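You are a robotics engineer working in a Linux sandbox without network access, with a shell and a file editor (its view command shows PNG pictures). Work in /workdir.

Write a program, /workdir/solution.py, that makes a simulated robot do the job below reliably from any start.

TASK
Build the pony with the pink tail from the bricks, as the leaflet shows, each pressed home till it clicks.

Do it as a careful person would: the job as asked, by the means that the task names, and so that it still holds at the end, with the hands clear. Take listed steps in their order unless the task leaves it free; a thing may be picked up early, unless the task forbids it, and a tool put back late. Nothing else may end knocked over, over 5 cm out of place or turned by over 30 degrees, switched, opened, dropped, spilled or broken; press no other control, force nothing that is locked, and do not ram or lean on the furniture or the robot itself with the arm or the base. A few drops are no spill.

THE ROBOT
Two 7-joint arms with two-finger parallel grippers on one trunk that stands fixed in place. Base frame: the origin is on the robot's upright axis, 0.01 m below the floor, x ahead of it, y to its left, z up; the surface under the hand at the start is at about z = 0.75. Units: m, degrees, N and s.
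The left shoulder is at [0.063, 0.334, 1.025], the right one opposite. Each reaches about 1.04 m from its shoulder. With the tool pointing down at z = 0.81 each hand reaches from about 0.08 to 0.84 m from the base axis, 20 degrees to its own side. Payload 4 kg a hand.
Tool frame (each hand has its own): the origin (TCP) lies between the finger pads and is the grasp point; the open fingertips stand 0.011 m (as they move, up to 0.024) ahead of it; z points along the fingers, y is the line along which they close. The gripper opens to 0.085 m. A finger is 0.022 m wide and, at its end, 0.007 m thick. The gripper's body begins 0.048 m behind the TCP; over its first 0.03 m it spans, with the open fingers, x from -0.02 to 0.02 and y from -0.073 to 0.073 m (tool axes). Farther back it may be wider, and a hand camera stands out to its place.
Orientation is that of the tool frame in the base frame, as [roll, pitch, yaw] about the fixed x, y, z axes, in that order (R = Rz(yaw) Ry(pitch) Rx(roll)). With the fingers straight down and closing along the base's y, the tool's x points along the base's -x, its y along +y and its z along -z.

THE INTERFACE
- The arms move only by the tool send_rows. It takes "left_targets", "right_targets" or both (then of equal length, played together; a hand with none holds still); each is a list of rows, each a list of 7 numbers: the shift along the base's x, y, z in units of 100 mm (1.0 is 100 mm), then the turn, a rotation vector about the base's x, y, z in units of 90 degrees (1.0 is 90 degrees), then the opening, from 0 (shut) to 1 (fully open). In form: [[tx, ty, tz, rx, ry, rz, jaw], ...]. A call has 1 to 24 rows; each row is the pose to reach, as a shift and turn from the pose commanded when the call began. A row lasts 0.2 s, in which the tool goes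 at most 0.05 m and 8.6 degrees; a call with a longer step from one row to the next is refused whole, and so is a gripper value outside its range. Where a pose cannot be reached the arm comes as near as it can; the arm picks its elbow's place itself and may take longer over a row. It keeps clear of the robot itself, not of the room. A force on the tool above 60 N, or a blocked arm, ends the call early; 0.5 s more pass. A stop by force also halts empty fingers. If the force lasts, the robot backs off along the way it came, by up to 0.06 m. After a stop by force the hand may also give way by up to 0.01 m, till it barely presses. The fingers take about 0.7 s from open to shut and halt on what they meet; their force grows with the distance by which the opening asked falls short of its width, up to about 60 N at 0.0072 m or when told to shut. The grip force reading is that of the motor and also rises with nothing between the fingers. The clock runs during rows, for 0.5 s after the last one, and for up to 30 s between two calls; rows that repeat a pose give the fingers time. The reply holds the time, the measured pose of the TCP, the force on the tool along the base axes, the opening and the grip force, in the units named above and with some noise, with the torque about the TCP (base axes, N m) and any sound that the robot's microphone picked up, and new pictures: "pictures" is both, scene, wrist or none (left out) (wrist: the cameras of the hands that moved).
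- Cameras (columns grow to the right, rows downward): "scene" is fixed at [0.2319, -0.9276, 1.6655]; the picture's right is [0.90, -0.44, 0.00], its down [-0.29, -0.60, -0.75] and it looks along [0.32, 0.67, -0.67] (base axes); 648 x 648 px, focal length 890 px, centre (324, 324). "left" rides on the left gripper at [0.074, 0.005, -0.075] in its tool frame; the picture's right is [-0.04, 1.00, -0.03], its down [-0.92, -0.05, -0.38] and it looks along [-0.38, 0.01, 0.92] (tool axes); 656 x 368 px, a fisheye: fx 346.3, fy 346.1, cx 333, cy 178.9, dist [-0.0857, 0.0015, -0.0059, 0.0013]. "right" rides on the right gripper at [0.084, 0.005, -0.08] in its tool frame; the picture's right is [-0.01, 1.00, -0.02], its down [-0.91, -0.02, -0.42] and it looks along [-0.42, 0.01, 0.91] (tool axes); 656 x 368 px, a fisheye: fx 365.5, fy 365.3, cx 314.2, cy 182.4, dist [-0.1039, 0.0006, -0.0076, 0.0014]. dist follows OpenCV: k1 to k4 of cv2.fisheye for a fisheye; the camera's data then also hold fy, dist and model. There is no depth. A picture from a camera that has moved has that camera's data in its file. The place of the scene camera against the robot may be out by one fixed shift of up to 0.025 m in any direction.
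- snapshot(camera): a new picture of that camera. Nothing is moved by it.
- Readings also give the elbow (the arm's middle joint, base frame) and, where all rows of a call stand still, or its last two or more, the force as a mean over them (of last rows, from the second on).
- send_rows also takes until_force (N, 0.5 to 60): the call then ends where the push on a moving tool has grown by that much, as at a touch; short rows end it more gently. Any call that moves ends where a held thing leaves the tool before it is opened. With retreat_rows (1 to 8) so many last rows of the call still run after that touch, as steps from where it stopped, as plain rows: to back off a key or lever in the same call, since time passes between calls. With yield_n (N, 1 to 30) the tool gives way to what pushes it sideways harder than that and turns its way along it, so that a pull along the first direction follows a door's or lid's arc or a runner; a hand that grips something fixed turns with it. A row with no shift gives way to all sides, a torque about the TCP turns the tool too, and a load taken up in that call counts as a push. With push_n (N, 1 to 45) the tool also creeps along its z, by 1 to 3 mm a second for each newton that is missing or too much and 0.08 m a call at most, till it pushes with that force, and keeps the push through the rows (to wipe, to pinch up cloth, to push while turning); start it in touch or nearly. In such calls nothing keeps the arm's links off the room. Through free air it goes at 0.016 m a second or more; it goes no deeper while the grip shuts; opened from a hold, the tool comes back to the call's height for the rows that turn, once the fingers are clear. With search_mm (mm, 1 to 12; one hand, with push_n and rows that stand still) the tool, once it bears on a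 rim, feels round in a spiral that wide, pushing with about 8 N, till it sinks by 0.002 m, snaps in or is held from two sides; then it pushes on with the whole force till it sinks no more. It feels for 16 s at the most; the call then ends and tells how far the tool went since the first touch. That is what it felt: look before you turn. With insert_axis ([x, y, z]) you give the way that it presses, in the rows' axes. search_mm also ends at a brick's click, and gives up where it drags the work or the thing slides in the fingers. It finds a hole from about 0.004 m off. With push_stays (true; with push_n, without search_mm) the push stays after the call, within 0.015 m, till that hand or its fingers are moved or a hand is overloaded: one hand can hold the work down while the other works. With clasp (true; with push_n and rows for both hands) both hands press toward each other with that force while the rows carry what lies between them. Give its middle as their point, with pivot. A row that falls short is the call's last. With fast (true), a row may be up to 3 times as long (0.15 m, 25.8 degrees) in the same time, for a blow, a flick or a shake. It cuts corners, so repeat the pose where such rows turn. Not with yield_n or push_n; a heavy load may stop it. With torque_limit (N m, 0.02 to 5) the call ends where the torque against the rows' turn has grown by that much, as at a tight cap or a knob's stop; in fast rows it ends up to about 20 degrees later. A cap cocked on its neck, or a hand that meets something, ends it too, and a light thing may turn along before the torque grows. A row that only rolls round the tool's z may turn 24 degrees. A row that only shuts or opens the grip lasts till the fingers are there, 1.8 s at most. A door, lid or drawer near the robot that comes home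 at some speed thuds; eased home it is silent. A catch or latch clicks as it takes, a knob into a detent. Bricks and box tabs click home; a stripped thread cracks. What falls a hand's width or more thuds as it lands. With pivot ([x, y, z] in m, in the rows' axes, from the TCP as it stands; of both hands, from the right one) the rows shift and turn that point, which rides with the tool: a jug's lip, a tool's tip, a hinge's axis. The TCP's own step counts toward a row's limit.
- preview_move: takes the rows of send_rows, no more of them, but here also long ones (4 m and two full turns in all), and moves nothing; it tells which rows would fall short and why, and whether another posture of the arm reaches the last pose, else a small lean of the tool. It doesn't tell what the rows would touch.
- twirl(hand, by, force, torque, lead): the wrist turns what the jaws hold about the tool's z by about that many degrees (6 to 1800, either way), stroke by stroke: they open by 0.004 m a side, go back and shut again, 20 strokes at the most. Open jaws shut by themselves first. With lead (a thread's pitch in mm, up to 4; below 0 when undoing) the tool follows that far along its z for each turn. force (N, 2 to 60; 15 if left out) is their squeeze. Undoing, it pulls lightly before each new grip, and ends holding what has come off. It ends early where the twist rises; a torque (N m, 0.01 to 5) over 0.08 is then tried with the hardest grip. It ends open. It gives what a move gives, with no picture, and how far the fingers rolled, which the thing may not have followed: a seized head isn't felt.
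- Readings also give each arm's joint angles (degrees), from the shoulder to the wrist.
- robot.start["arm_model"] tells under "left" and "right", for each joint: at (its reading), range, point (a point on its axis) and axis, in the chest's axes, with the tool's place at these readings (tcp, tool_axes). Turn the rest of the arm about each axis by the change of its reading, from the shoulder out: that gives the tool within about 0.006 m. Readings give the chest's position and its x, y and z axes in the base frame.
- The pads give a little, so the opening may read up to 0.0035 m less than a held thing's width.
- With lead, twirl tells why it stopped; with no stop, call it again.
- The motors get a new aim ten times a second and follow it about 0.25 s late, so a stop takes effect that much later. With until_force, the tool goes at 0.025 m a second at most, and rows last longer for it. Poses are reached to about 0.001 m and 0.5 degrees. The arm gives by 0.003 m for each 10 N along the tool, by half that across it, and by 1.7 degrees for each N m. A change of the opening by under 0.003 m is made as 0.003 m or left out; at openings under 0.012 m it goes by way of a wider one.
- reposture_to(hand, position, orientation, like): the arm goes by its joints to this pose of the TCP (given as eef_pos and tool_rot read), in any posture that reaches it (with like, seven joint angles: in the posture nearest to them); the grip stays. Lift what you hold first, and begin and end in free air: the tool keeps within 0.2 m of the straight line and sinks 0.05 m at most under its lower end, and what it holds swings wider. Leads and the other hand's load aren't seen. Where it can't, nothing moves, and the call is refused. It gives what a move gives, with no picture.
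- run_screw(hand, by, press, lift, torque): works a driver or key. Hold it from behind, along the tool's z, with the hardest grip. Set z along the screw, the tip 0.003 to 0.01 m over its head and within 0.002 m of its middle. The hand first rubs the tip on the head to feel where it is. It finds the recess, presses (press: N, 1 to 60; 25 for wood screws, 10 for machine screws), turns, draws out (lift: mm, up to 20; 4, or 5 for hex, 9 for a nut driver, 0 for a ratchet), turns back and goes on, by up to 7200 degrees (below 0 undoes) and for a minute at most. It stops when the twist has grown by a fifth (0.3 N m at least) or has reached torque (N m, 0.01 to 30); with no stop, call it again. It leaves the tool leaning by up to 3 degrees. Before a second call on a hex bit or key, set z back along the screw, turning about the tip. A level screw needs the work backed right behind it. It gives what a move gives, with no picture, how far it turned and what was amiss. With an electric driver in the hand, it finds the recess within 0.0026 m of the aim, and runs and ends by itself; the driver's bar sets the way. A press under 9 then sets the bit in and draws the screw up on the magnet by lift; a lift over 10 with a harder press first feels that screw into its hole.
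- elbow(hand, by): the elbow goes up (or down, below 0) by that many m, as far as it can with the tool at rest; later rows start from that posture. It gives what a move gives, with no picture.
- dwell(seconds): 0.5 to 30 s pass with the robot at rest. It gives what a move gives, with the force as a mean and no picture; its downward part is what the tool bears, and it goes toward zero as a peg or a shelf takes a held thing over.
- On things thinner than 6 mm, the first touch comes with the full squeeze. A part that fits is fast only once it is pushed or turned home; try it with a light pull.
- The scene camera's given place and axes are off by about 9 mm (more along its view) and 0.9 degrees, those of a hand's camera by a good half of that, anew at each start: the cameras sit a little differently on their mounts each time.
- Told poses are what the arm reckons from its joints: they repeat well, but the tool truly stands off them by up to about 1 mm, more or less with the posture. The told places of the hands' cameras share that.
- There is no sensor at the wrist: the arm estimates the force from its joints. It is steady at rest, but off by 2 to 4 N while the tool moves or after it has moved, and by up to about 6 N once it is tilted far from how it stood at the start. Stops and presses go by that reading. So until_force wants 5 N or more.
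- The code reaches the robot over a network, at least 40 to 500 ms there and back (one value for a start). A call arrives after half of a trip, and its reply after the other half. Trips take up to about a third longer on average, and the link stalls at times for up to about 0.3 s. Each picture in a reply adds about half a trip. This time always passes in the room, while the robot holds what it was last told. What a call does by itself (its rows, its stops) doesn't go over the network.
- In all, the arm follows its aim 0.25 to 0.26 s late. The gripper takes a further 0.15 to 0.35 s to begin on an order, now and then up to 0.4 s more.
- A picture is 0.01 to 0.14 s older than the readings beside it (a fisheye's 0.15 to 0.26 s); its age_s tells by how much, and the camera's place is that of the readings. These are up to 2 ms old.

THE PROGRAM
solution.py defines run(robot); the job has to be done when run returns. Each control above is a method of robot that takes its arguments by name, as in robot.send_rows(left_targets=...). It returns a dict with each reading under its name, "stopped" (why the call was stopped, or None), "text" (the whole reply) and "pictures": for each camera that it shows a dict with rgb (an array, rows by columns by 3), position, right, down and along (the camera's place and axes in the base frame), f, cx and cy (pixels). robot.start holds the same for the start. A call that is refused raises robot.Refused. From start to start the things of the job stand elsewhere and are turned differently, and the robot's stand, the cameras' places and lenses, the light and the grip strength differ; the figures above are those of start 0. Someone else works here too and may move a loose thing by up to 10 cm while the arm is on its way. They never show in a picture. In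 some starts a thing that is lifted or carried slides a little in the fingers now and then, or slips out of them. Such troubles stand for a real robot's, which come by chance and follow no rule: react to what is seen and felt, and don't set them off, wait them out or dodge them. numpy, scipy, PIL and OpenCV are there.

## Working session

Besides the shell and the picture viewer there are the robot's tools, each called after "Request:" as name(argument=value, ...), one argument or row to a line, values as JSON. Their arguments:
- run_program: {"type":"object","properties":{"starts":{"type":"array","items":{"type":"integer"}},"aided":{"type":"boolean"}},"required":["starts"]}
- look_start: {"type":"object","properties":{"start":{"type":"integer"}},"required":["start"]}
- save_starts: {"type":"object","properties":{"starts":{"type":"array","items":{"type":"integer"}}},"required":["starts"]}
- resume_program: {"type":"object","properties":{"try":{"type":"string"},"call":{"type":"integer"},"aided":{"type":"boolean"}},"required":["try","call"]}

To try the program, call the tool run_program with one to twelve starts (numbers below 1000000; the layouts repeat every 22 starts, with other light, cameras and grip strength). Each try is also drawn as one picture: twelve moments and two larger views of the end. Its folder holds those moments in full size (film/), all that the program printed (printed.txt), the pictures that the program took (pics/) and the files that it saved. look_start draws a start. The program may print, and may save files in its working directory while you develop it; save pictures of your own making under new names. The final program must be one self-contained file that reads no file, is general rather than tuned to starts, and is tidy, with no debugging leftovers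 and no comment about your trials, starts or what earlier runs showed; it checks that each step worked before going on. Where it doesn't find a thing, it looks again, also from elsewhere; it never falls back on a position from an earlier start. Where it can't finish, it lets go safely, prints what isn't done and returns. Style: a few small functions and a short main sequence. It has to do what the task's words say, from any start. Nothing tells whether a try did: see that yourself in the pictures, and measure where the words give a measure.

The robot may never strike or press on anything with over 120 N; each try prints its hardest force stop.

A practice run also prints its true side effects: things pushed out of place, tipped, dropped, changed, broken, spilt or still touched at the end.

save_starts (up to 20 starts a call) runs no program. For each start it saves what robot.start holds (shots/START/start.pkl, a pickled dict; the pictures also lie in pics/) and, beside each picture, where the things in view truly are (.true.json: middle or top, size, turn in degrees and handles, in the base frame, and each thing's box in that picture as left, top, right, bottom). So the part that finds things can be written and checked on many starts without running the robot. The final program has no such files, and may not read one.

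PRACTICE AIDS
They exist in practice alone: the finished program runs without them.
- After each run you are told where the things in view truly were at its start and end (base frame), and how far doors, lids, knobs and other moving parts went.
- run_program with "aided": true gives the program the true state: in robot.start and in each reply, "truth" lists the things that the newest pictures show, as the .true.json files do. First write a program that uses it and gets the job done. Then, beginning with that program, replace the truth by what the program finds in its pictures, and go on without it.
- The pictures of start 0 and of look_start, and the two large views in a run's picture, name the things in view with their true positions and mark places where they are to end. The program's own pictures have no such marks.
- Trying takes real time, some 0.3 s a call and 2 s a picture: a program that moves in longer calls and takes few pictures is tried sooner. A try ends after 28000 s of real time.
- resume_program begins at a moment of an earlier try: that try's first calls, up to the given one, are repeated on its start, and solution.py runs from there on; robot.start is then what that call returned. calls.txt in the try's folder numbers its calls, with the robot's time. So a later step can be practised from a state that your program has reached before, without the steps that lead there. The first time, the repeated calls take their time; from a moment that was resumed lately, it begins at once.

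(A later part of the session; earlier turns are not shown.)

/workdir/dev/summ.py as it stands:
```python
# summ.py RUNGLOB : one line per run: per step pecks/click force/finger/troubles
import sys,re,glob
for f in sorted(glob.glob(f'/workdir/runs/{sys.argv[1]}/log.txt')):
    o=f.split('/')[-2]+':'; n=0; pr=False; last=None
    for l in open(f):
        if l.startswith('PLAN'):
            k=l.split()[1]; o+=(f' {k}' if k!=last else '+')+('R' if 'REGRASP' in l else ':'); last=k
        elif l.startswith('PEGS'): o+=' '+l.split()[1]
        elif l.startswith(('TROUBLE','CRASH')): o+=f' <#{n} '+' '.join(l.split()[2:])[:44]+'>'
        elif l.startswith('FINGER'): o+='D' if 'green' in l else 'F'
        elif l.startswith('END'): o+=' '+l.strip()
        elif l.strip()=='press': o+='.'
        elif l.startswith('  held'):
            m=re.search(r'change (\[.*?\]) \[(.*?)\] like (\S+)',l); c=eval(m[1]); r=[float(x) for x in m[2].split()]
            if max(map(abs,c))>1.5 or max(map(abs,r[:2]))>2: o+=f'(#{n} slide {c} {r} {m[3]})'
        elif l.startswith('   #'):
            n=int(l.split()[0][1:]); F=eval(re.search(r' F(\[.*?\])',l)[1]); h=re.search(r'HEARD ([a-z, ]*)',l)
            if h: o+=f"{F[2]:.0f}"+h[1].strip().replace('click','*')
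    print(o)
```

View /workdir/m.png

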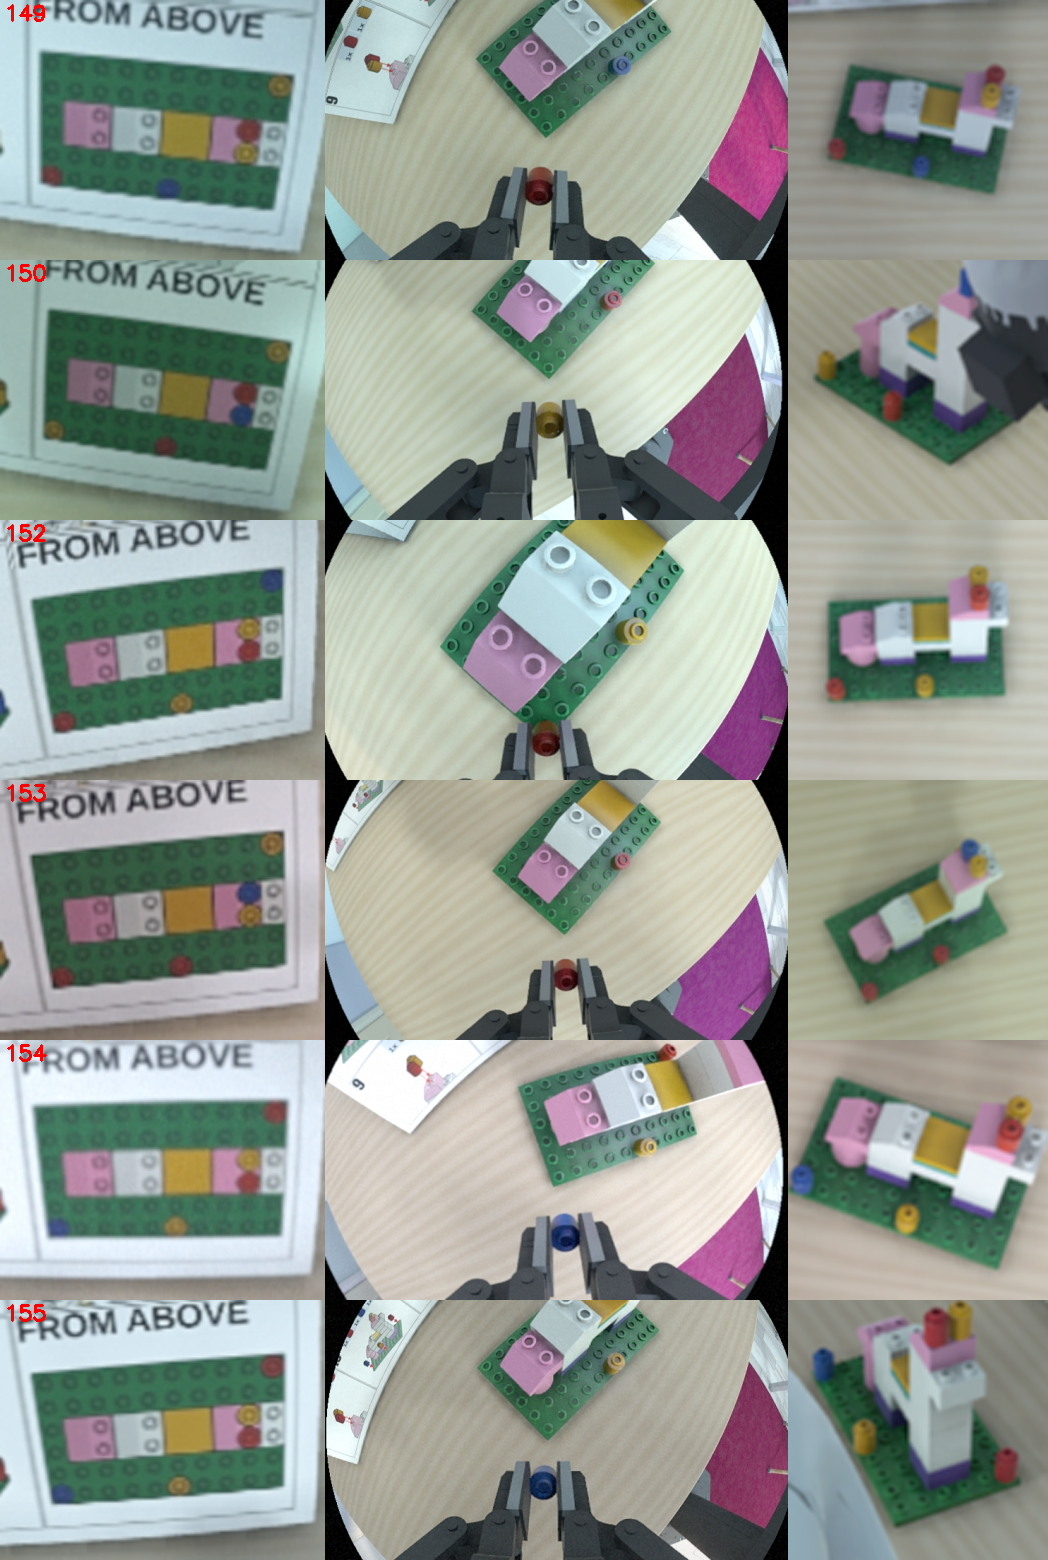

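Request:
run_program(
  starts=[156,157,158,159,160,161,162,163,164,165,166,167],
)

```text
start 156: the program ran to its end; ended at 1326 s after 646 calls; force stops 0; side effects: none; picture: runs/040_start156/film.png
truly, at the start (base frame, m): green base plate middle [0.663, -0.081, 0.751], turned -89.0 degrees; purple two-by-two brick middle [0.595, -0.367, 0.757], turned 86.0 degrees; purple two-by-two brick middle [0.684, 0.196, 0.757], turned 94.0 degrees; pink round brick middle [0.749, -0.342, 0.757], turned 82.0 degrees; white two-by-two brick middle [0.529, 0.124, 0.757], turned -79.0 degrees; white two-by-two brick middle [0.542, -0.129, 0.757], turned -101.0 degrees; pink round brick middle [0.665, -0.26, 0.757], turned 84.0 degrees; white two-by-six brick middle [0.575, 0.012, 0.757], turned 65.0 degrees; pink two-by-two sloped brick middle [0.632, 0.131, 0.757], turned -91.0 degrees; white two-by-two sloped brick middle [0.7, -0.219, 0.757], turned -77.0 degrees; teal two-by-two building plate middle [0.784, 0.162, 0.751], turned 101.0 degrees; white two-by-two brick middle [0.712, 0.081, 0.757], turned 38.0 degrees; yellow two-by-two building tile middle [0.688, 0.259, 0.749], turned -78.0 degrees; white two-by-two brick middle [0.622, -0.417, 0.757], turned 88.0 degrees; white two-by-three brick middle [0.577, -0.288, 0.757], turned -101.0 degrees; pink two-by-two sloped brick middle [0.764, 0.112, 0.757], turned -86.0 degrees
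truly, at the end (base frame, m): green base plate middle [0.661, -0.069, 0.751], turned -90.0 degrees; purple two-by-two brick middle [0.661, -0.117, 0.764], turned 180.0 degrees; purple two-by-two brick middle [0.661, -0.053, 0.764], turned 0.0 degrees; pink round brick middle [0.661, -0.021, 0.764], turned 90.0 degrees; white two-by-two brick middle [0.661, -0.053, 0.783], turned 0.0 degrees; white two-by-two brick middle [0.661, -0.117, 0.783], turned -90.0 degrees; pink round brick middle [0.661, -0.021, 0.783], turned 90.0 degrees; white two-by-six brick middle [0.661, -0.085, 0.802], turned 90.0 degrees; pink two-by-two sloped brick middle [0.661, -0.021, 0.802], turned 90.0 degrees; white two-by-two sloped brick middle [0.661, -0.053, 0.822], turned 90.0 degrees; teal two-by-two building plate middle [0.661, -0.085, 0.815], turned 90.0 degrees; white two-by-two brick middle [0.661, -0.117, 0.841], turned 0.0 degrees; yellow two-by-two building tile middle [0.661, -0.085, 0.819], turned 180.0 degrees; white two-by-two brick middle [0.661, -0.117, 0.821], turned 180.0 degrees; white two-by-three brick middle [0.661, -0.125, 0.86], turned -90.0 degrees; pink two-by-two sloped brick middle [0.661, -0.117, 0.879], turned 90.0 degrees
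Trying again: the pink round brick slipped out of the fingers.
Trying again: the fingers missed the white slope.
The pony is built, with every piece pressed home.

start 157: the program ran to its end; ended at 1023 s after 513 calls; force stops 0; side effects: none; picture: runs/040_start157/film.png
truly, at the start (base frame, m): green base plate middle [0.686, -0.086, 0.736], turned -86.0 degrees; purple two-by-two brick middle [0.529, -0.095, 0.743], turned 71.0 degrees; purple two-by-two brick middle [0.755, 0.229, 0.743], turned 88.0 degrees; pink round brick middle [0.54, -0.014, 0.743], turned 89.0 degrees; white two-by-two brick middle [0.522, -0.4, 0.743], turned -43.0 degrees; white two-by-two brick middle [0.681, -0.231, 0.743], turned -98.0 degrees; pink round brick middle [0.737, -0.291, 0.743], turned 123.0 degrees; white two-by-six brick middle [0.672, 0.092, 0.743], turned 71.0 degrees; pink two-by-two sloped brick middle [0.535, -0.268, 0.743], turned -40.0 degrees; white two-by-two sloped brick middle [0.8, -0.032, 0.743], turned -91.0 degrees; teal two-by-two building plate middle [0.763, 0.148, 0.736], turned 133.0 degrees; white two-by-two brick middle [0.84, 0.147, 0.743], turned 101.0 degrees; yellow two-by-two building tile middle [0.709, 0.183, 0.734], turned -129.0 degrees; white two-by-two brick middle [0.583, -0.171, 0.743], turned 75.0 degrees; white two-by-three brick middle [0.755, -0.205, 0.743], turned -175.0 degrees; pink two-by-two sloped brick middle [0.771, -0.38, 0.743], turned -123.0 degrees
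truly, at the end (base frame, m): green base plate middle [0.724, -0.058, 0.736], turned -86.0 degrees; purple two-by-two brick middle [0.722, -0.042, 0.749], turned 5.0 degrees; purple two-by-two brick middle [0.727, -0.106, 0.749], turned 94.0 degrees; pink round brick middle [0.72, -0.01, 0.749], turned 4.0 degrees; white two-by-two brick middle [0.727, -0.106, 0.807], turned 94.0 degrees; white two-by-two brick middle [0.727, -0.106, 0.768], turned -86.0 degrees; pink round brick middle [0.72, -0.01, 0.768], turned 94.0 degrees; white two-by-six brick middle [0.725, -0.074, 0.787], turned 94.0 degrees; pink two-by-two sloped brick middle [0.72, -0.01, 0.787], turned 94.0 degrees; white two-by-two sloped brick middle [0.722, -0.042, 0.807], turned 94.0 degrees; teal two-by-two building plate middle [0.725, -0.074, 0.8], turned -176.0 degrees; white two-by-two brick middle [0.727, -0.106, 0.826], turned 94.0 degrees; yellow two-by-two building tile middle [0.725, -0.074, 0.805], turned 94.0 degrees; white two-by-two brick middle [0.722, -0.042, 0.768], turned 5.0 degrees; white two-by-three brick middle [0.728, -0.114, 0.845], turned -86.0 degrees; pink two-by-two sloped brick middle [0.727, -0.106, 0.864], turned 94.0 degrees
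The pony is built, with every piece pressed home.

start 158: the program ran to its end; ended at 1061 s after 481 calls; force stops 0; side effects: none; picture: runs/040_start158/film.png
truly, at the start (base frame, m): green base plate middle [0.719, 0.037, 0.743], turned -85.0 degrees; purple two-by-two brick middle [0.549, 0.284, 0.75], turned 97.0 degrees; purple two-by-two brick middle [0.845, -0.238, 0.75], turned 71.0 degrees; pink round brick middle [0.786, 0.25, 0.75], turned 92.0 degrees; white two-by-two brick middle [0.742, -0.285, 0.75], turned -87.0 degrees; white two-by-two brick middle [0.677, -0.104, 0.75], turned -71.0 degrees; pink round brick middle [0.559, -0.23, 0.75], turned 76.0 degrees; white two-by-six brick middle [0.556, 0.062, 0.75], turned 72.0 degrees; pink two-by-two sloped brick middle [0.714, -0.191, 0.75], turned -82.0 degrees; white two-by-two sloped brick middle [0.633, 0.251, 0.75], turned -62.0 degrees; teal two-by-two building plate middle [0.631, 0.098, 0.743], turned 109.0 degrees; white two-by-two brick middle [0.784, 0.334, 0.75], turned 124.0 degrees; yellow two-by-two building tile middle [0.674, 0.289, 0.741], turned -86.0 degrees; white two-by-two brick middle [0.629, -0.32, 0.75], turned 104.0 degrees; white two-by-three brick middle [0.827, 0.123, 0.75], turned -79.0 degrees; pink two-by-two sloped brick middle [0.615, -0.06, 0.75], turned -60.0 degrees
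truly, at the end (base frame, m): green base plate middle [0.716, 0.037, 0.743], turned -84.0 degrees; purple two-by-two brick middle [0.714, 0.053, 0.756], turned 6.0 degrees; purple two-by-two brick middle [0.721, -0.01, 0.756], turned 96.0 degrees; pink round brick middle [0.711, 0.085, 0.775], turned 6.0 degrees; white two-by-two brick middle [0.721, -0.01, 0.776], turned -84.0 degrees; white two-by-two brick middle [0.721, -0.01, 0.814], turned -84.0 degrees; pink round brick middle [0.711, 0.085, 0.756], turned 96.0 degrees; white two-by-six brick middle [0.718, 0.021, 0.795], turned 96.0 degrees; pink two-by-two sloped brick middle [0.722, -0.01, 0.872], turned 96.0 degrees; white two-by-two sloped brick middle [0.715, 0.053, 0.814], turned 96.0 degrees; teal two-by-two building plate middle [0.718, 0.022, 0.808], turned 6.0 degrees; white two-by-two brick middle [0.714, 0.053, 0.776], turned 6.0 degrees; yellow two-by-two building tile middle [0.718, 0.022, 0.812], turned -174.0 degrees; white two-by-two brick middle [0.721, -0.01, 0.833], turned -174.0 degrees; white two-by-three brick middle [0.722, -0.018, 0.852], turned -84.0 degrees; pink two-by-two sloped brick middle [0.711, 0.085, 0.795], turned 96.0 degrees
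Trying again: the right hand didn't get to its goal.
The pony is built, with every piece pressed home.

start 159: the program ran to its end; ended at 987 s after 485 calls; force stops 0; side effects: none; picture: runs/040_start159/film.png
truly, at the start (base frame, m): green base plate middle [0.682, -0.032, 0.741], turned -97.0 degrees; purple two-by-two brick middle [0.689, -0.324, 0.747], turned 87.0 degrees; purple two-by-two brick middle [0.602, -0.254, 0.747], turned 89.0 degrees; pink round brick middle [0.749, -0.246, 0.747], turned 70.0 degrees; white two-by-two brick middle [0.552, -0.183, 0.747], turned -81.0 degrees; white two-by-two brick middle [0.829, 0.259, 0.747], turned -127.0 degrees; pink round brick middle [0.534, 0.139, 0.747], turned 95.0 degrees; white two-by-six brick middle [0.645, 0.148, 0.747], turned 83.0 degrees; pink two-by-two sloped brick middle [0.728, 0.135, 0.747], turned -93.0 degrees; white two-by-two sloped brick middle [0.752, -0.296, 0.747], turned -97.0 degrees; teal two-by-two building plate middle [0.733, 0.221, 0.741], turned 96.0 degrees; white two-by-two brick middle [0.813, 0.158, 0.747], turned 97.0 degrees; yellow two-by-two building tile middle [0.555, 0.19, 0.739], turned -73.0 degrees; white two-by-two brick middle [0.683, -0.248, 0.747], turned 104.0 degrees; white two-by-three brick middle [0.566, -0.104, 0.747], turned 88.0 degrees; pink two-by-two sloped brick middle [0.548, 0.284, 0.747], turned -80.0 degrees
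truly, at the end (base frame, m): green base plate middle [0.683, -0.032, 0.741], turned -97.0 degrees; purple two-by-two brick middle [0.677, -0.08, 0.754], turned 83.0 degrees; purple two-by-two brick middle [0.685, -0.016, 0.754], turned 173.0 degrees; white two-by-two brick middle [0.685, -0.016, 0.773], turned -7.0 degrees; white two-by-two brick middle [0.677, -0.08, 0.83], turned -97.0 degrees; pink round brick middle [0.689, 0.016, 0.754], turned -7.0 degrees; white two-by-six brick middle [0.681, -0.048, 0.792], turned 83.0 degrees; pink two-by-two sloped brick middle [0.677, -0.08, 0.869], turned 83.0 degrees; white two-by-two sloped brick middle [0.685, -0.016, 0.811], turned 82.0 degrees; teal two-by-two building plate middle [0.681, -0.048, 0.805], turned 173.0 degrees; white two-by-two brick middle [0.677, -0.08, 0.773], turned 83.0 degrees; yellow two-by-two building tile middle [0.681, -0.048, 0.809], turned -97.0 degrees; white two-by-two brick middle [0.677, -0.08, 0.811], turned -97.0 degrees; white two-by-three brick middle [0.676, -0.088, 0.85], turned 83.0 degrees; pink two-by-two sloped brick middle [0.689, 0.016, 0.792], turned 83.0 degrees; blue round brick middle [0.668, -0.086, 0.888], turned 66.0 degrees
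Trying again: the fingers missed the teal plate.
The pony is built, with every piece pressed home.

start 160: the program ran to its end; ended at 1079 s after 494 calls; force stops 0; side effects: none; picture: runs/040_start160/film.png
truly, at the start (base frame, m): green base plate middle [0.708, -0.112, 0.743], turned -62.0 degrees; purple two-by-two brick middle [0.653, -0.246, 0.749], turned 78.0 degrees; purple two-by-two brick middle [0.677, 0.03, 0.749], turned 77.0 degrees; pink round brick middle [0.613, -0.311, 0.749], turned 76.0 degrees; white two-by-two brick middle [0.738, -0.403, 0.749], turned -85.0 degrees; white two-by-two brick middle [0.895, 0.191, 0.749], turned -90.0 degrees; pink round brick middle [0.605, -0.19, 0.749], turned 105.0 degrees; white two-by-six brick middle [0.577, 0.036, 0.749], turned 115.0 degrees; pink two-by-two sloped brick middle [0.614, -0.378, 0.749], turned -81.0 degrees; white two-by-two sloped brick middle [0.764, 0.056, 0.749], turned -134.0 degrees; teal two-by-two building plate middle [0.666, 0.136, 0.743], turned 71.0 degrees; white two-by-two brick middle [0.697, -0.307, 0.749], turned 116.0 degrees; yellow two-by-two building tile middle [0.777, 0.181, 0.741], turned -122.0 degrees; white two-by-two brick middle [0.724, 0.235, 0.749], turned 88.0 degrees; white two-by-three brick middle [0.548, -0.172, 0.749], turned -111.0 degrees; pink two-by-two sloped brick middle [0.74, -0.273, 0.749], turned -97.0 degrees
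truly, at the end (base frame, m): green base plate middle [0.647, -0.147, 0.743], turned -79.0 degrees; purple two-by-two brick middle [0.657, -0.194, 0.756], turned 101.0 degrees; purple two-by-two brick middle [0.644, -0.131, 0.756], turned 11.0 degrees; pink round brick middle [0.638, -0.1, 0.756], turned 101.0 degrees; white two-by-two brick middle [0.657, -0.194, 0.833], turned -79.0 degrees; white two-by-two brick middle [0.657, -0.194, 0.813], turned -169.0 degrees; pink round brick middle [0.638, -0.1, 0.775], turned 101.0 degrees; white two-by-six brick middle [0.65, -0.162, 0.794], turned 101.0 degrees; pink two-by-two sloped brick middle [0.657, -0.194, 0.871], turned 102.0 degrees; white two-by-two sloped brick middle [0.644, -0.131, 0.814], turned 101.0 degrees; teal two-by-two building plate middle [0.65, -0.162, 0.807], turned -79.0 degrees; white two-by-two brick middle [0.657, -0.194, 0.775], turned 101.0 degrees; yellow two-by-two building tile middle [0.65, -0.162, 0.811], turned -169.0 degrees; white two-by-two brick middle [0.644, -0.131, 0.775], turned 11.0 degrees; white two-by-three brick middle [0.658, -0.201, 0.852], turned -78.0 degrees; pink two-by-two sloped brick middle [0.638, -0.099, 0.794], turned 101.0 degrees
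The pony is built, with every piece pressed home.

start 161: the program ran to its end; ended at 998 s after 516 calls; force stops 0; side effects: none; picture: runs/040_start161/film.png
truly, at the start (base frame, m): green base plate middle [0.674, -0.045, 0.745], turned -98.0 degrees; purple two-by-two brick middle [0.843, 0.194, 0.751], turned 40.0 degrees; purple two-by-two brick middle [0.538, -0.281, 0.751], turned 120.0 degrees; pink round brick middle [0.591, 0.207, 0.751], turned 82.0 degrees; white two-by-two brick middle [0.691, -0.306, 0.751], turned -58.0 degrees; white two-by-two brick middle [0.769, 0.153, 0.751], turned -62.0 degrees; pink round brick middle [0.711, 0.262, 0.751], turned 100.0 degrees; white two-by-six brick middle [0.656, 0.159, 0.751], turned 94.0 degrees; pink two-by-two sloped brick middle [0.559, 0.132, 0.751], turned -93.0 degrees; white two-by-two sloped brick middle [0.741, -0.253, 0.751], turned -96.0 degrees; teal two-by-two building plate middle [0.712, 0.137, 0.745], turned 75.0 degrees; white two-by-two brick middle [0.744, -0.379, 0.751], turned 70.0 degrees; yellow two-by-two building tile middle [0.717, 0.205, 0.743], turned -91.0 degrees; white two-by-two brick middle [0.599, -0.303, 0.751], turned 98.0 degrees; white two-by-three brick middle [0.586, -0.14, 0.751], turned -84.0 degrees; pink two-by-two sloped brick middle [0.777, -0.12, 0.751], turned -104.0 degrees
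truly, at the end (base frame, m): green base plate middle [0.678, -0.041, 0.745], turned -97.0 degrees; purple two-by-two brick middle [0.672, -0.088, 0.758], turned 83.0 degrees; purple two-by-two brick middle [0.68, -0.025, 0.758], turned 173.0 degrees; pink round brick middle [0.683, 0.007, 0.758], turned 83.0 degrees; white two-by-two brick middle [0.672, -0.088, 0.777], turned -97.0 degrees; white two-by-two brick middle [0.672, -0.088, 0.835], turned -7.0 degrees; pink round brick middle [0.683, 0.007, 0.777], turned 83.0 degrees; white two-by-six brick middle [0.676, -0.056, 0.796], turned 83.0 degrees; pink two-by-two sloped brick middle [0.683, 0.007, 0.796], turned 83.0 degrees; white two-by-two sloped brick middle [0.68, -0.025, 0.815], turned 83.0 degrees; white two-by-two brick middle [0.672, -0.088, 0.815], turned 173.0 degrees; yellow two-by-two building tile middle [0.676, -0.056, 0.813], turned 173.0 degrees; white two-by-two brick middle [0.68, -0.025, 0.777], turned 173.0 degrees; white two-by-three brick middle [0.671, -0.096, 0.854], turned -97.0 degrees; pink two-by-two sloped brick middle [0.673, -0.088, 0.873], turned 83.0 degrees; red round brick middle [0.647, 0.036, 0.758], turned -134.0 degrees
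The pony is built, with every piece pressed home.

start 162: the program ran to its end; ended at 1693 s after 738 calls; force stops 0; side effects: none; picture: runs/040_start162/film.png
truly, at the start (base frame, m): green base plate middle [0.639, -0.031, 0.748], turned -88.0 degrees; purple two-by-two brick middle [0.735, -0.159, 0.755], turned 82.0 degrees; purple two-by-two brick middle [0.774, 0.211, 0.755], turned 81.0 degrees; pink round brick middle [0.764, -0.221, 0.755], turned 90.0 degrees; white two-by-two brick middle [0.694, 0.107, 0.755], turned -80.0 degrees; white two-by-two brick middle [0.763, 0.316, 0.755], turned -90.0 degrees; pink round brick middle [0.829, -0.185, 0.755], turned 83.0 degrees; white two-by-six brick middle [0.604, 0.206, 0.755], turned 96.0 degrees; pink two-by-two sloped brick middle [0.849, -0.275, 0.755], turned -88.0 degrees; white two-by-two sloped brick middle [0.696, -0.353, 0.755], turned -57.0 degrees; teal two-by-two building plate middle [0.792, 0.135, 0.748], turned 75.0 degrees; white two-by-two brick middle [0.819, 0.043, 0.755], turned 82.0 degrees; yellow two-by-two building tile middle [0.514, 0.189, 0.746], turned -85.0 degrees; white two-by-two brick middle [0.604, -0.231, 0.755], turned 99.0 degrees; white two-by-three brick middle [0.541, -0.22, 0.755], turned -81.0 degrees; pink two-by-two sloped brick middle [0.691, 0.299, 0.755], turned -96.0 degrees
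truly, at the end (base frame, m): green base plate middle [0.634, -0.032, 0.748], turned -88.0 degrees; purple two-by-two brick middle [0.634, -0.016, 0.761], turned -178.0 degrees; purple two-by-two brick middle [0.636, -0.08, 0.761], turned 2.0 degrees; pink round brick middle [0.632, 0.016, 0.78], turned -178.0 degrees; white two-by-two brick middle [0.636, -0.08, 0.819], turned -88.0 degrees; white two-by-two brick middle [0.634, -0.016, 0.78], turned -178.0 degrees; pink round brick middle [0.633, 0.016, 0.761], turned 92.0 degrees; white two-by-six brick middle [0.635, -0.048, 0.799], turned 92.0 degrees; pink two-by-two sloped brick middle [0.636, -0.08, 0.876], turned 92.0 degrees; white two-by-two sloped brick middle [0.634, -0.016, 0.819], turned 92.0 degrees; teal two-by-two building plate middle [0.635, -0.048, 0.812], turned 2.0 degrees; white two-by-two brick middle [0.636, -0.08, 0.838], turned 92.0 degrees; yellow two-by-two building tile middle [0.635, -0.048, 0.817], turned -178.0 degrees; white two-by-two brick middle [0.636, -0.08, 0.78], turned 92.0 degrees; white two-by-three brick middle [0.636, -0.088, 0.857], turned -88.0 degrees; pink two-by-two sloped brick middle [0.632, 0.016, 0.799], turned 92.0 degrees
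Trying again: the base plate is no longer where it was.
Trying again: the base plate is no longer where it was.
Trying again: the base plate is no longer where it was.
Trying again: the base plate is no longer where it was.
Trying again: the base plate is no longer where it was.
Trying again: the base plate is no longer where it was.
Trying again: the base plate is no longer where it was.
Trying again: the base plate is no longer where it was.
Trying again: the base plate is no longer where it was.
Trying again: the fingers missed the purple 2x2 brick.
The pony is built, with every piece pressed home.

start 163: the program ran to its end; ended at 1099 s after 545 calls; force stops 0; side effects: none; picture: runs/040_start163/film.png
truly, at the start (base frame, m): green base plate middle [0.667, -0.073, 0.75], turned -95.0 degrees; purple two-by-two brick middle [0.795, 0.212, 0.756], turned 133.0 degrees; purple two-by-two brick middle [0.534, 0.254, 0.756], turned 57.0 degrees; pink round brick middle [0.723, -0.29, 0.756], turned 93.0 degrees; white two-by-two brick middle [0.787, 0.117, 0.756], turned -99.0 degrees; white two-by-two brick middle [0.719, -0.239, 0.756], turned -89.0 degrees; pink round brick middle [0.641, -0.247, 0.756], turned 112.0 degrees; white two-by-six brick middle [0.624, 0.153, 0.756], turned 114.0 degrees; pink two-by-two sloped brick middle [0.758, 0.291, 0.756], turned -68.0 degrees; white two-by-two sloped brick middle [0.535, 0.11, 0.756], turned -105.0 degrees; teal two-by-two building plate middle [0.713, 0.212, 0.75], turned 119.0 degrees; white two-by-two brick middle [0.545, -0.264, 0.756], turned 92.0 degrees; yellow two-by-two building tile middle [0.656, 0.257, 0.748], turned -65.0 degrees; white two-by-two brick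 middle [0.602, 0.05, 0.756], turned 120.0 degrees; white two-by-three brick middle [0.548, -0.333, 0.756], turned -2.0 degrees; pink two-by-two sloped brick middle [0.771, -0.235, 0.756], turned -87.0 degrees
truly, at the end (base frame, m): green base plate middle [0.662, -0.071, 0.75], turned -94.0 degrees; purple two-by-two brick middle [0.659, -0.119, 0.763], turned 176.0 degrees; purple two-by-two brick middle [0.663, -0.055, 0.763], turned -4.0 degrees; pink round brick middle [0.665, -0.023, 0.782], turned 176.0 degrees; white two-by-two brick middle [0.659, -0.119, 0.782], turned -94.0 degrees; white two-by-two brick middle [0.663, -0.055, 0.782], turned -4.0 degrees; pink round brick middle [0.665, -0.023, 0.763], turned 87.0 degrees; white two-by-six brick middle [0.661, -0.087, 0.801], turned 86.0 degrees; pink two-by-two sloped brick middle [0.665, -0.023, 0.801], turned 86.0 degrees; white two-by-two sloped brick middle [0.663, -0.055, 0.821], turned 86.0 degrees; white two-by-two brick middle [0.659, -0.119, 0.84], turned 86.0 degrees; yellow two-by-two building tile middle [0.661, -0.087, 0.818], turned 176.0 degrees; white two-by-two brick middle [0.659, -0.119, 0.821], turned 176.0 degrees; white two-by-three brick middle [0.659, -0.126, 0.859], turned 86.0 degrees; pink two-by-two sloped brick middle [0.659, -0.118, 0.878], turned 87.0 degrees; blue round brick middle [0.651, -0.126, 0.897], turned 79.0 degrees
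Trying again: the fingers missed the pink round brick.
The pony is built, with every piece pressed home.

start 164: the program ran to its end; ended at 1362 s after 599 calls; force stops 0; side effects: none; picture: runs/040_start164/film.png
truly, at the start (base frame, m): green base plate middle [0.687, 0.034, 0.753], turned -55.0 degrees; purple two-by-two brick middle [0.707, -0.248, 0.76], turned 113.0 degrees; purple two-by-two brick middle [0.603, 0.219, 0.76], turned 93.0 degrees; pink round brick middle [0.887, 0.333, 0.76], turned 100.0 degrees; white two-by-two brick middle [0.67, 0.395, 0.76], turned -107.0 degrees; white two-by-two brick middle [0.553, 0.348, 0.76], turned -111.0 degrees; pink round brick middle [0.602, -0.234, 0.76], turned 96.0 degrees; white two-by-six brick middle [0.755, 0.215, 0.76], turned 83.0 degrees; pink two-by-two sloped brick middle [0.77, -0.167, 0.76], turned -75.0 degrees; white two-by-two sloped brick middle [0.667, 0.17, 0.76], turned -39.0 degrees; teal two-by-two building plate middle [0.687, 0.241, 0.753], turned 137.0 degrees; white two-by-two brick middle [0.577, -0.031, 0.76], turned 111.0 degrees; yellow two-by-two building tile middle [0.745, 0.377, 0.751], turned -108.0 degrees; white two-by-two brick middle [0.63, 0.284, 0.76], turned 74.0 degrees; white two-by-three brick middle [0.67, -0.183, 0.76], turned 172.0 degrees; pink two-by-two sloped brick middle [0.588, -0.176, 0.76], turned -114.0 degrees
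truly, at the end (base frame, m): green base plate middle [0.655, 0.009, 0.753], turned -74.0 degrees; purple two-by-two brick middle [0.669, -0.037, 0.766], turned -164.0 degrees; purple two-by-two brick middle [0.651, 0.024, 0.766], turned 16.0 degrees; pink round brick middle [0.642, 0.055, 0.766], turned 16.0 degrees; white two-by-two brick middle [0.651, 0.024, 0.785], turned -164.0 degrees; white two-by-two brick middle [0.669, -0.037, 0.785], turned -164.0 degrees; pink round brick middle [0.642, 0.055, 0.785], turned 106.0 degrees; white two-by-six brick middle [0.66, -0.007, 0.805], turned 106.0 degrees; pink two-by-two sloped brick middle [0.669, -0.037, 0.881], turned 106.0 degrees; white two-by-two sloped brick middle [0.651, 0.024, 0.824], turned 106.0 degrees; teal two-by-two building plate middle [0.66, -0.007, 0.817], turned 106.0 degrees; white two-by-two brick middle [0.669, -0.037, 0.843], turned 106.0 degrees; yellow two-by-two building tile middle [0.66, -0.007, 0.822], turned -164.0 degrees; white two-by-two brick middle [0.669, -0.037, 0.824], turned 16.0 degrees; white two-by-three brick middle [0.671, -0.045, 0.862], turned 106.0 degrees; pink two-by-two sloped brick middle [0.642, 0.055, 0.805], turned 106.0 degrees
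Trying again: the purple 2x2 brick slipped out of the fingers.
Trying again: the fingers missed the white 2x2 brick.
The pony is built, with every piece pressed home.

start 165: the program ran to its end; ended at 1136 s after 523 calls; force stops 0; side effects: none; picture: runs/040_start165/film.png
truly, at the start (base frame, m): green base plate middle [0.689, 0.039, 0.75], turned -55.0 degrees; purple two-by-two brick middle [0.762, -0.324, 0.757], turned 85.0 degrees; purple two-by-two brick middle [0.575, 0.197, 0.757], turned 67.0 degrees; pink round brick middle [0.826, 0.255, 0.757], turned 88.0 degrees; white two-by-two brick middle [0.748, -0.255, 0.757], turned -95.0 degrees; white two-by-two brick middle [0.739, -0.159, 0.757], turned -77.0 degrees; pink round brick middle [0.573, -0.203, 0.757], turned 119.0 degrees; white two-by-six brick middle [0.634, 0.225, 0.757], turned 107.0 degrees; pink two-by-two sloped brick middle [0.697, -0.106, 0.757], turned -79.0 degrees; white two-by-two sloped brick middle [0.773, 0.204, 0.757], turned -59.0 degrees; teal two-by-two building plate middle [0.711, 0.297, 0.75], turned 113.0 degrees; white two-by-two brick middle [0.585, -0.136, 0.757], turned 114.0 degrees; yellow two-by-two building tile middle [0.632, 0.309, 0.748], turned -84.0 degrees; white two-by-two brick middle [0.839, 0.312, 0.757], turned 63.0 degrees; white two-by-three brick middle [0.872, 0.204, 0.757], turned -79.0 degrees; pink two-by-two sloped brick middle [0.804, -0.207, 0.757], turned -62.0 degrees
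truly, at the end (base frame, m): green base plate middle [0.635, 0.0, 0.75], turned -80.0 degrees; purple two-by-two brick middle [0.643, -0.048, 0.763], turned 100.0 degrees; purple two-by-two brick middle [0.633, 0.015, 0.763], turned -80.0 degrees; pink round brick middle [0.627, 0.047, 0.782], turned 10.0 degrees; white two-by-two brick middle [0.643, -0.048, 0.84], turned -80.0 degrees; white two-by-two brick middle [0.643, -0.048, 0.821], turned -80.0 degrees; pink round brick middle [0.627, 0.047, 0.763], turned 100.0 degrees; white two-by-six brick middle [0.638, -0.016, 0.801], turned 100.0 degrees; pink two-by-two sloped brick middle [0.627, 0.047, 0.801], turned 100.0 degrees; white two-by-two sloped brick middle [0.633, 0.015, 0.821], turned 100.0 degrees; teal two-by-two building plate middle [0.638, -0.016, 0.814], turned 10.0 degrees; white two-by-two brick middle [0.633, 0.015, 0.782], turned 100.0 degrees; yellow two-by-two building tile middle [0.638, -0.016, 0.819], turned -170.0 degrees; white two-by-two brick middle [0.643, -0.048, 0.782], turned 10.0 degrees; white two-by-three brick middle [0.644, -0.056, 0.859], turned -81.0 degrees; pink two-by-two sloped brick middle [0.643, -0.048, 0.878], turned 100.0 degrees
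Trying again: the fingers missed the white 2x2 brick.
The pony is built, with every piece pressed home.

start 166: the program ran to its end; ended at 1360 s after 621 calls; force stops 0; side effects: none; picture: runs/040_start166/film.png
truly, at the start (base frame, m): green base plate middle [0.683, 0.028, 0.751], turned -64.0 degrees; purple two-by-two brick middle [0.667, -0.251, 0.757], turned 103.0 degrees; purple two-by-two brick middle [0.566, -0.199, 0.757], turned 81.0 degrees; pink round brick middle [0.804, -0.132, 0.757], turned 88.0 degrees; white two-by-two brick middle [0.761, -0.299, 0.757], turned -86.0 degrees; white two-by-two brick middle [0.752, -0.111, 0.757], turned -94.0 degrees; pink round brick middle [0.678, -0.115, 0.757], turned 69.0 degrees; white two-by-six brick middle [0.638, 0.201, 0.757], turned 108.0 degrees; pink two-by-two sloped brick middle [0.627, -0.302, 0.757], turned -103.0 degrees; white two-by-two sloped brick middle [0.91, 0.266, 0.757], turned -95.0 degrees; teal two-by-two building plate middle [0.746, 0.183, 0.751], turned 140.0 degrees; white two-by-two brick middle [0.539, 0.233, 0.757], turned 74.0 degrees; yellow two-by-two building tile middle [0.622, 0.306, 0.749], turned -72.0 degrees; white two-by-two brick middle [0.779, 0.1, 0.757], turned 113.0 degrees; white two-by-three brick middle [0.694, 0.3, 0.757], turned 79.0 degrees; pink two-by-two sloped brick middle [0.857, 0.159, 0.757], turned -44.0 degrees
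truly, at the end (base frame, m): green base plate middle [0.643, 0.004, 0.751], turned -77.0 degrees; purple two-by-two brick middle [0.654, -0.043, 0.764], turned 103.0 degrees; purple two-by-two brick middle [0.639, 0.019, 0.764], turned 13.0 degrees; pink round brick middle [0.632, 0.05, 0.764], turned 103.0 degrees; white two-by-two brick middle [0.654, -0.043, 0.84], turned -77.0 degrees; white two-by-two brick middle [0.654, -0.043, 0.783], turned -77.0 degrees; pink round brick middle [0.632, 0.051, 0.783], turned 103.0 degrees; white two-by-six brick middle [0.647, -0.012, 0.802], turned 103.0 degrees; pink two-by-two sloped brick middle [0.654, -0.043, 0.879], turned 103.0 degrees; white two-by-two sloped brick middle [0.64, 0.019, 0.821], turned 104.0 degrees; teal two-by-two building plate middle [0.647, -0.012, 0.815], turned 103.0 degrees; white two-by-two brick middle [0.654, -0.043, 0.821], turned 13.0 degrees; yellow two-by-two building tile middle [0.647, -0.012, 0.819], turned -167.0 degrees; white two-by-two brick middle [0.639, 0.019, 0.783], turned 13.0 degrees; white two-by-three brick middle [0.656, -0.051, 0.86], turned -77.0 degrees; pink two-by-two sloped brick middle [0.632, 0.051, 0.802], turned 104.0 degrees
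Trying again: the fingers missed the pink round brick.
Trying again: the pink round brick slipped out of the fingers.
Trying again: the pink round brick lies differently.
Trying again: the pink round brick lies differently.
The pony is built, with every piece pressed home.

start 167: the program ran to its end; ended at 971 s after 501 calls; force stops 0; side effects: none; picture: runs/040_start167/film.png
truly, at the start (base frame, m): green base plate middle [0.718, 0.051, 0.741], turned -107.0 degrees; purple two-by-two brick middle [0.738, -0.242, 0.748], turned 68.0 degrees; purple two-by-two brick middle [0.54, -0.082, 0.748], turned 140.0 degrees; pink round brick middle [0.548, -0.219, 0.748], turned 101.0 degrees; white two-by-two brick middle [0.572, 0.21, 0.748], turned -91.0 degrees; white two-by-two brick middle [0.523, 0.244, 0.748], turned -81.0 degrees; pink round brick middle [0.65, -0.188, 0.748], turned 90.0 degrees; white two-by-six brick middle [0.641, 0.192, 0.748], turned 106.0 degrees; pink two-by-two sloped brick middle [0.77, 0.21, 0.748], turned -63.0 degrees; white two-by-two sloped brick middle [0.798, 0.343, 0.748], turned -105.0 degrees; teal two-by-two building plate middle [0.705, 0.221, 0.741], turned 96.0 degrees; white two-by-two brick middle [0.617, -0.041, 0.748], turned 123.0 degrees; yellow two-by-two building tile middle [0.596, 0.336, 0.739], turned -86.0 degrees; white two-by-two brick middle [0.72, 0.329, 0.748], turned 96.0 degrees; white two-by-three brick middle [0.601, 0.094, 0.748], turned -66.0 degrees; pink two-by-two sloped brick middle [0.638, -0.278, 0.748], turned -45.0 degrees
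truly, at the end (base frame, m): green base plate middle [0.709, 0.042, 0.741], turned -106.0 degrees; purple two-by-two brick middle [0.696, -0.004, 0.754], turned 74.0 degrees; purple two-by-two brick middle [0.714, 0.057, 0.754], turned 164.0 degrees; white two-by-two brick middle [0.696, -0.004, 0.773], turned -106.0 degrees; white two-by-two brick middle [0.695, -0.004, 0.812], turned -16.0 degrees; white two-by-six brick middle [0.705, 0.027, 0.793], turned 74.0 degrees; pink two-by-two sloped brick middle [0.695, -0.004, 0.869], turned 74.0 degrees; white two-by-two sloped brick middle [0.714, 0.057, 0.812], turned 74.0 degrees; white two-by-two brick middle [0.714, 0.057, 0.773], turned 164.0 degrees; yellow two-by-two building tile middle [0.705, 0.027, 0.81], turned 164.0 degrees; white two-by-two brick middle [0.695, -0.004, 0.831], turned 74.0 degrees; white two-by-three brick middle [0.693, -0.012, 0.85], turned -106.0 degrees; pink two-by-two sloped brick middle [0.723, 0.088, 0.793], turned 73.0 degrees; red round brick middle [0.727, -0.039, 0.754], turned 18.0 degrees; yellow round brick middle [0.701, -0.014, 0.889], turned 85.0 degrees; yellow round brick middle [0.668, 0.046, 0.754], turned -134.0 degrees
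Trying again: the fingers missed the pink slope.
The pony is built, with every piece pressed home.
```

```bash
cd /workdir && python dev/summ.py '040_*' | sed -E 's/ [0-9]+(R\+)?:\.-?[0-9]+\*( |$)/ /g; s/ [0-9]+(R\+)?:\.-?[0-9]+\*( |$)/ /g' | cut -c1-700
```

```text
040_start156: bryyr 0: <#72 pink round brick slipped out of the fingers>+R+:.13* 4:.16* 8: <#303 fingers missed the white slope>+R+:.20* 12:.16* 13:..12* 14R+:..19* 16:..9* 17:...5* 18:.......5* END 2107 s 142 pics
040_start157: yrryb 3:.8* 7:.20* 11:.10* 15:.5* 18:..........5* END 1729 s 107 pics
040_start158: yrbry 3:.7* 7:.17* 11:.9* 15:.4* 16: <#383 right hand didn't get to its goal>+:..12* END 1758 s 98 pics
040_start159: rbyry 3:.13* 7:.27* 9: <#242 fingers missed the teal plate>+:.13* 13:.15* 16:..9* END 1748 s 96 pics
040_start160: yyrbr 3:.14* 7:.27* 11:.12* 15:..8* 17RD+RD+:D+:.4* 19:..10* END 1816 s 97 pics
040_start161: bryyr 3:.13* 7:(#237 slide [-0.8, 0.3, 2.9] [0.0, 0.4, -0.0] 0.78).36* 11:.12* 13:..12* 16:...16* END 1673 s 106 pics
040_start162: byyrr 1: <#91 base plate is no longer where it was>+: <#124 base plate is no longer where it was>+: <#153 base plate is no longer where it was>+: <#185 base plate is no longer where it was>+: <#214 base plate is no longer where it was>+: <#243 base plate is no longer where it was>+: <#272 base plate is no longer where it was>+: <#301 base plate is no longer where it was>+: <#330 base plate is no longer where it was>+: <#357 fingers missed the purple 2x2 brick>+:.10* 5:.10* 9:.13* 11:..8* 12:(#598 slide [-4.2, -0.1, -0.5] [0.0, -0.0, -0.1] 0.55).6* 16:.6* END 2346 s 171 pics
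040_start163: rbyry 3: <#127 fingers missed the pink round brick>+:.14* 6R+:..13* 10:.16* 11:...14* 14R+:..14* 18:.9* END 1849 s 115 pics
040_start164: rybyr 2: <#111 purple 2x2 brick slipped out of the fingers>+R+:.10* 6R+:.11* 10:.10* 11: <#362 fingers missed the white 2x2 brick>+:.13* 15:...6* 16:...8* 17RD+RD+:.7* END 2213 s 128 pics
040_start165: byyrr 3:.10* 4: <#146 fingers missed the white 2x2 brick>+:.9* 8R+:.13* 12:.15* 16:.7* 17RD+RD+:D+:.7* 19:.6*3pop, * END 1891 s 102 pics
040_start166: rybry 0: <#68 fingers missed the pink round brick>+:.7* 3: <#173 pink round brick slipped out of the fingers>+R <#189 pink round brick lies differently>+R <#205 pink round brick lies differently>+R+:.10* 7:.18* 11:.7* 12:..7* 13:..8* 15:..4* 17RD+:D+:.7* END 2276 s 137 pics
040_start167: yrryb 3:.7* 6: <#182 fingers missed the pink slope>+:.11* 7:(#224 slide [-1.2, -0.1, 2.6] [0.0, -0.1, -0.0] 0.67).23* 11:.12* 12:(#335 slide [-4.6, 0.1, -0.3] [0.0, 0.1, 0.0] 0.45).13* 16:.8* 17:...3* 18:..5* END 1725 s 101 pics
```

```bash
cd /workdir && ls && ls dev && wc -l dev/p1.py dev/p2.py dev/p3.py && cat dev/mk.sh && ls -d */ | head -30
```

```text
__pycache__
data
dev
m.png
m1.png
pics
runs
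shots
solution.py
start0
v
base.py
calls.py
cmd.py
common.py
dbg.py
e1.py
e10.py
e2.py
e3.py
e4.py
e5.py
e6.py
e7.py
e8.py
e9.py
ed.py
endcheck.py
fallen.py
final_030.py
fix4.pkl
hand0.py
leaf0.py
mk.sh
mkexp.py
mklay.py
mont.py
p1.py
p1_old.py
p1_v2.py
p1_v3.py
p1_v4.py
p1_v5.py
p1_v6.py
p2.py
p2_v1.py
p2_v2.py
p2_v3.py
p2_v4.py
p2_v5.py
p2_v6.py
p3.py
p3_v1.py
p3_v2.py
p3_v3.py
p3_v4.py
p3_v5.py
p3_v6.py
pecks.py
perch.py
pp.py
presses.py
sol.py
summ.py
t1.py
t_122.py
t_bias.py
t_cal.py
t_close.py
t_clut.py
t_corner.py
t_det.py
t_det2.py
t_det3.py
t_det4.py
t_ear.py
t_ear2.py
t_fall.py
t_fall2.py
t_hp.py
t_leaf.py
t_lift.py
t_map.py
t_peg.py
t_perch.py
t_pk.py
t_plan.py
t_rad.py
t_rec.py
t_sup.py
t_sway.py
t_tile.py
t_turn.py
t_under.py
t_view.py
v.py
vis0.py
  633 dev/p1.py
  296 dev/p2.py
  574 dev/p3.py
 1503 total
#!/bin/sh
# mk.sh [final]
cd /workdir; cat dev/p1.py dev/p2.py dev/p3.py > dev/sol.py
if [ "$1" = final ]; then cp dev/sol.py solution.py; else cat dev/sol.py dev/dbg.py > solution.py; fi
python -m py_compile solution.py && wc -l solution.py
__pycache__/
data/
dev/
pics/
runs/
shots/
start0/
v/
```

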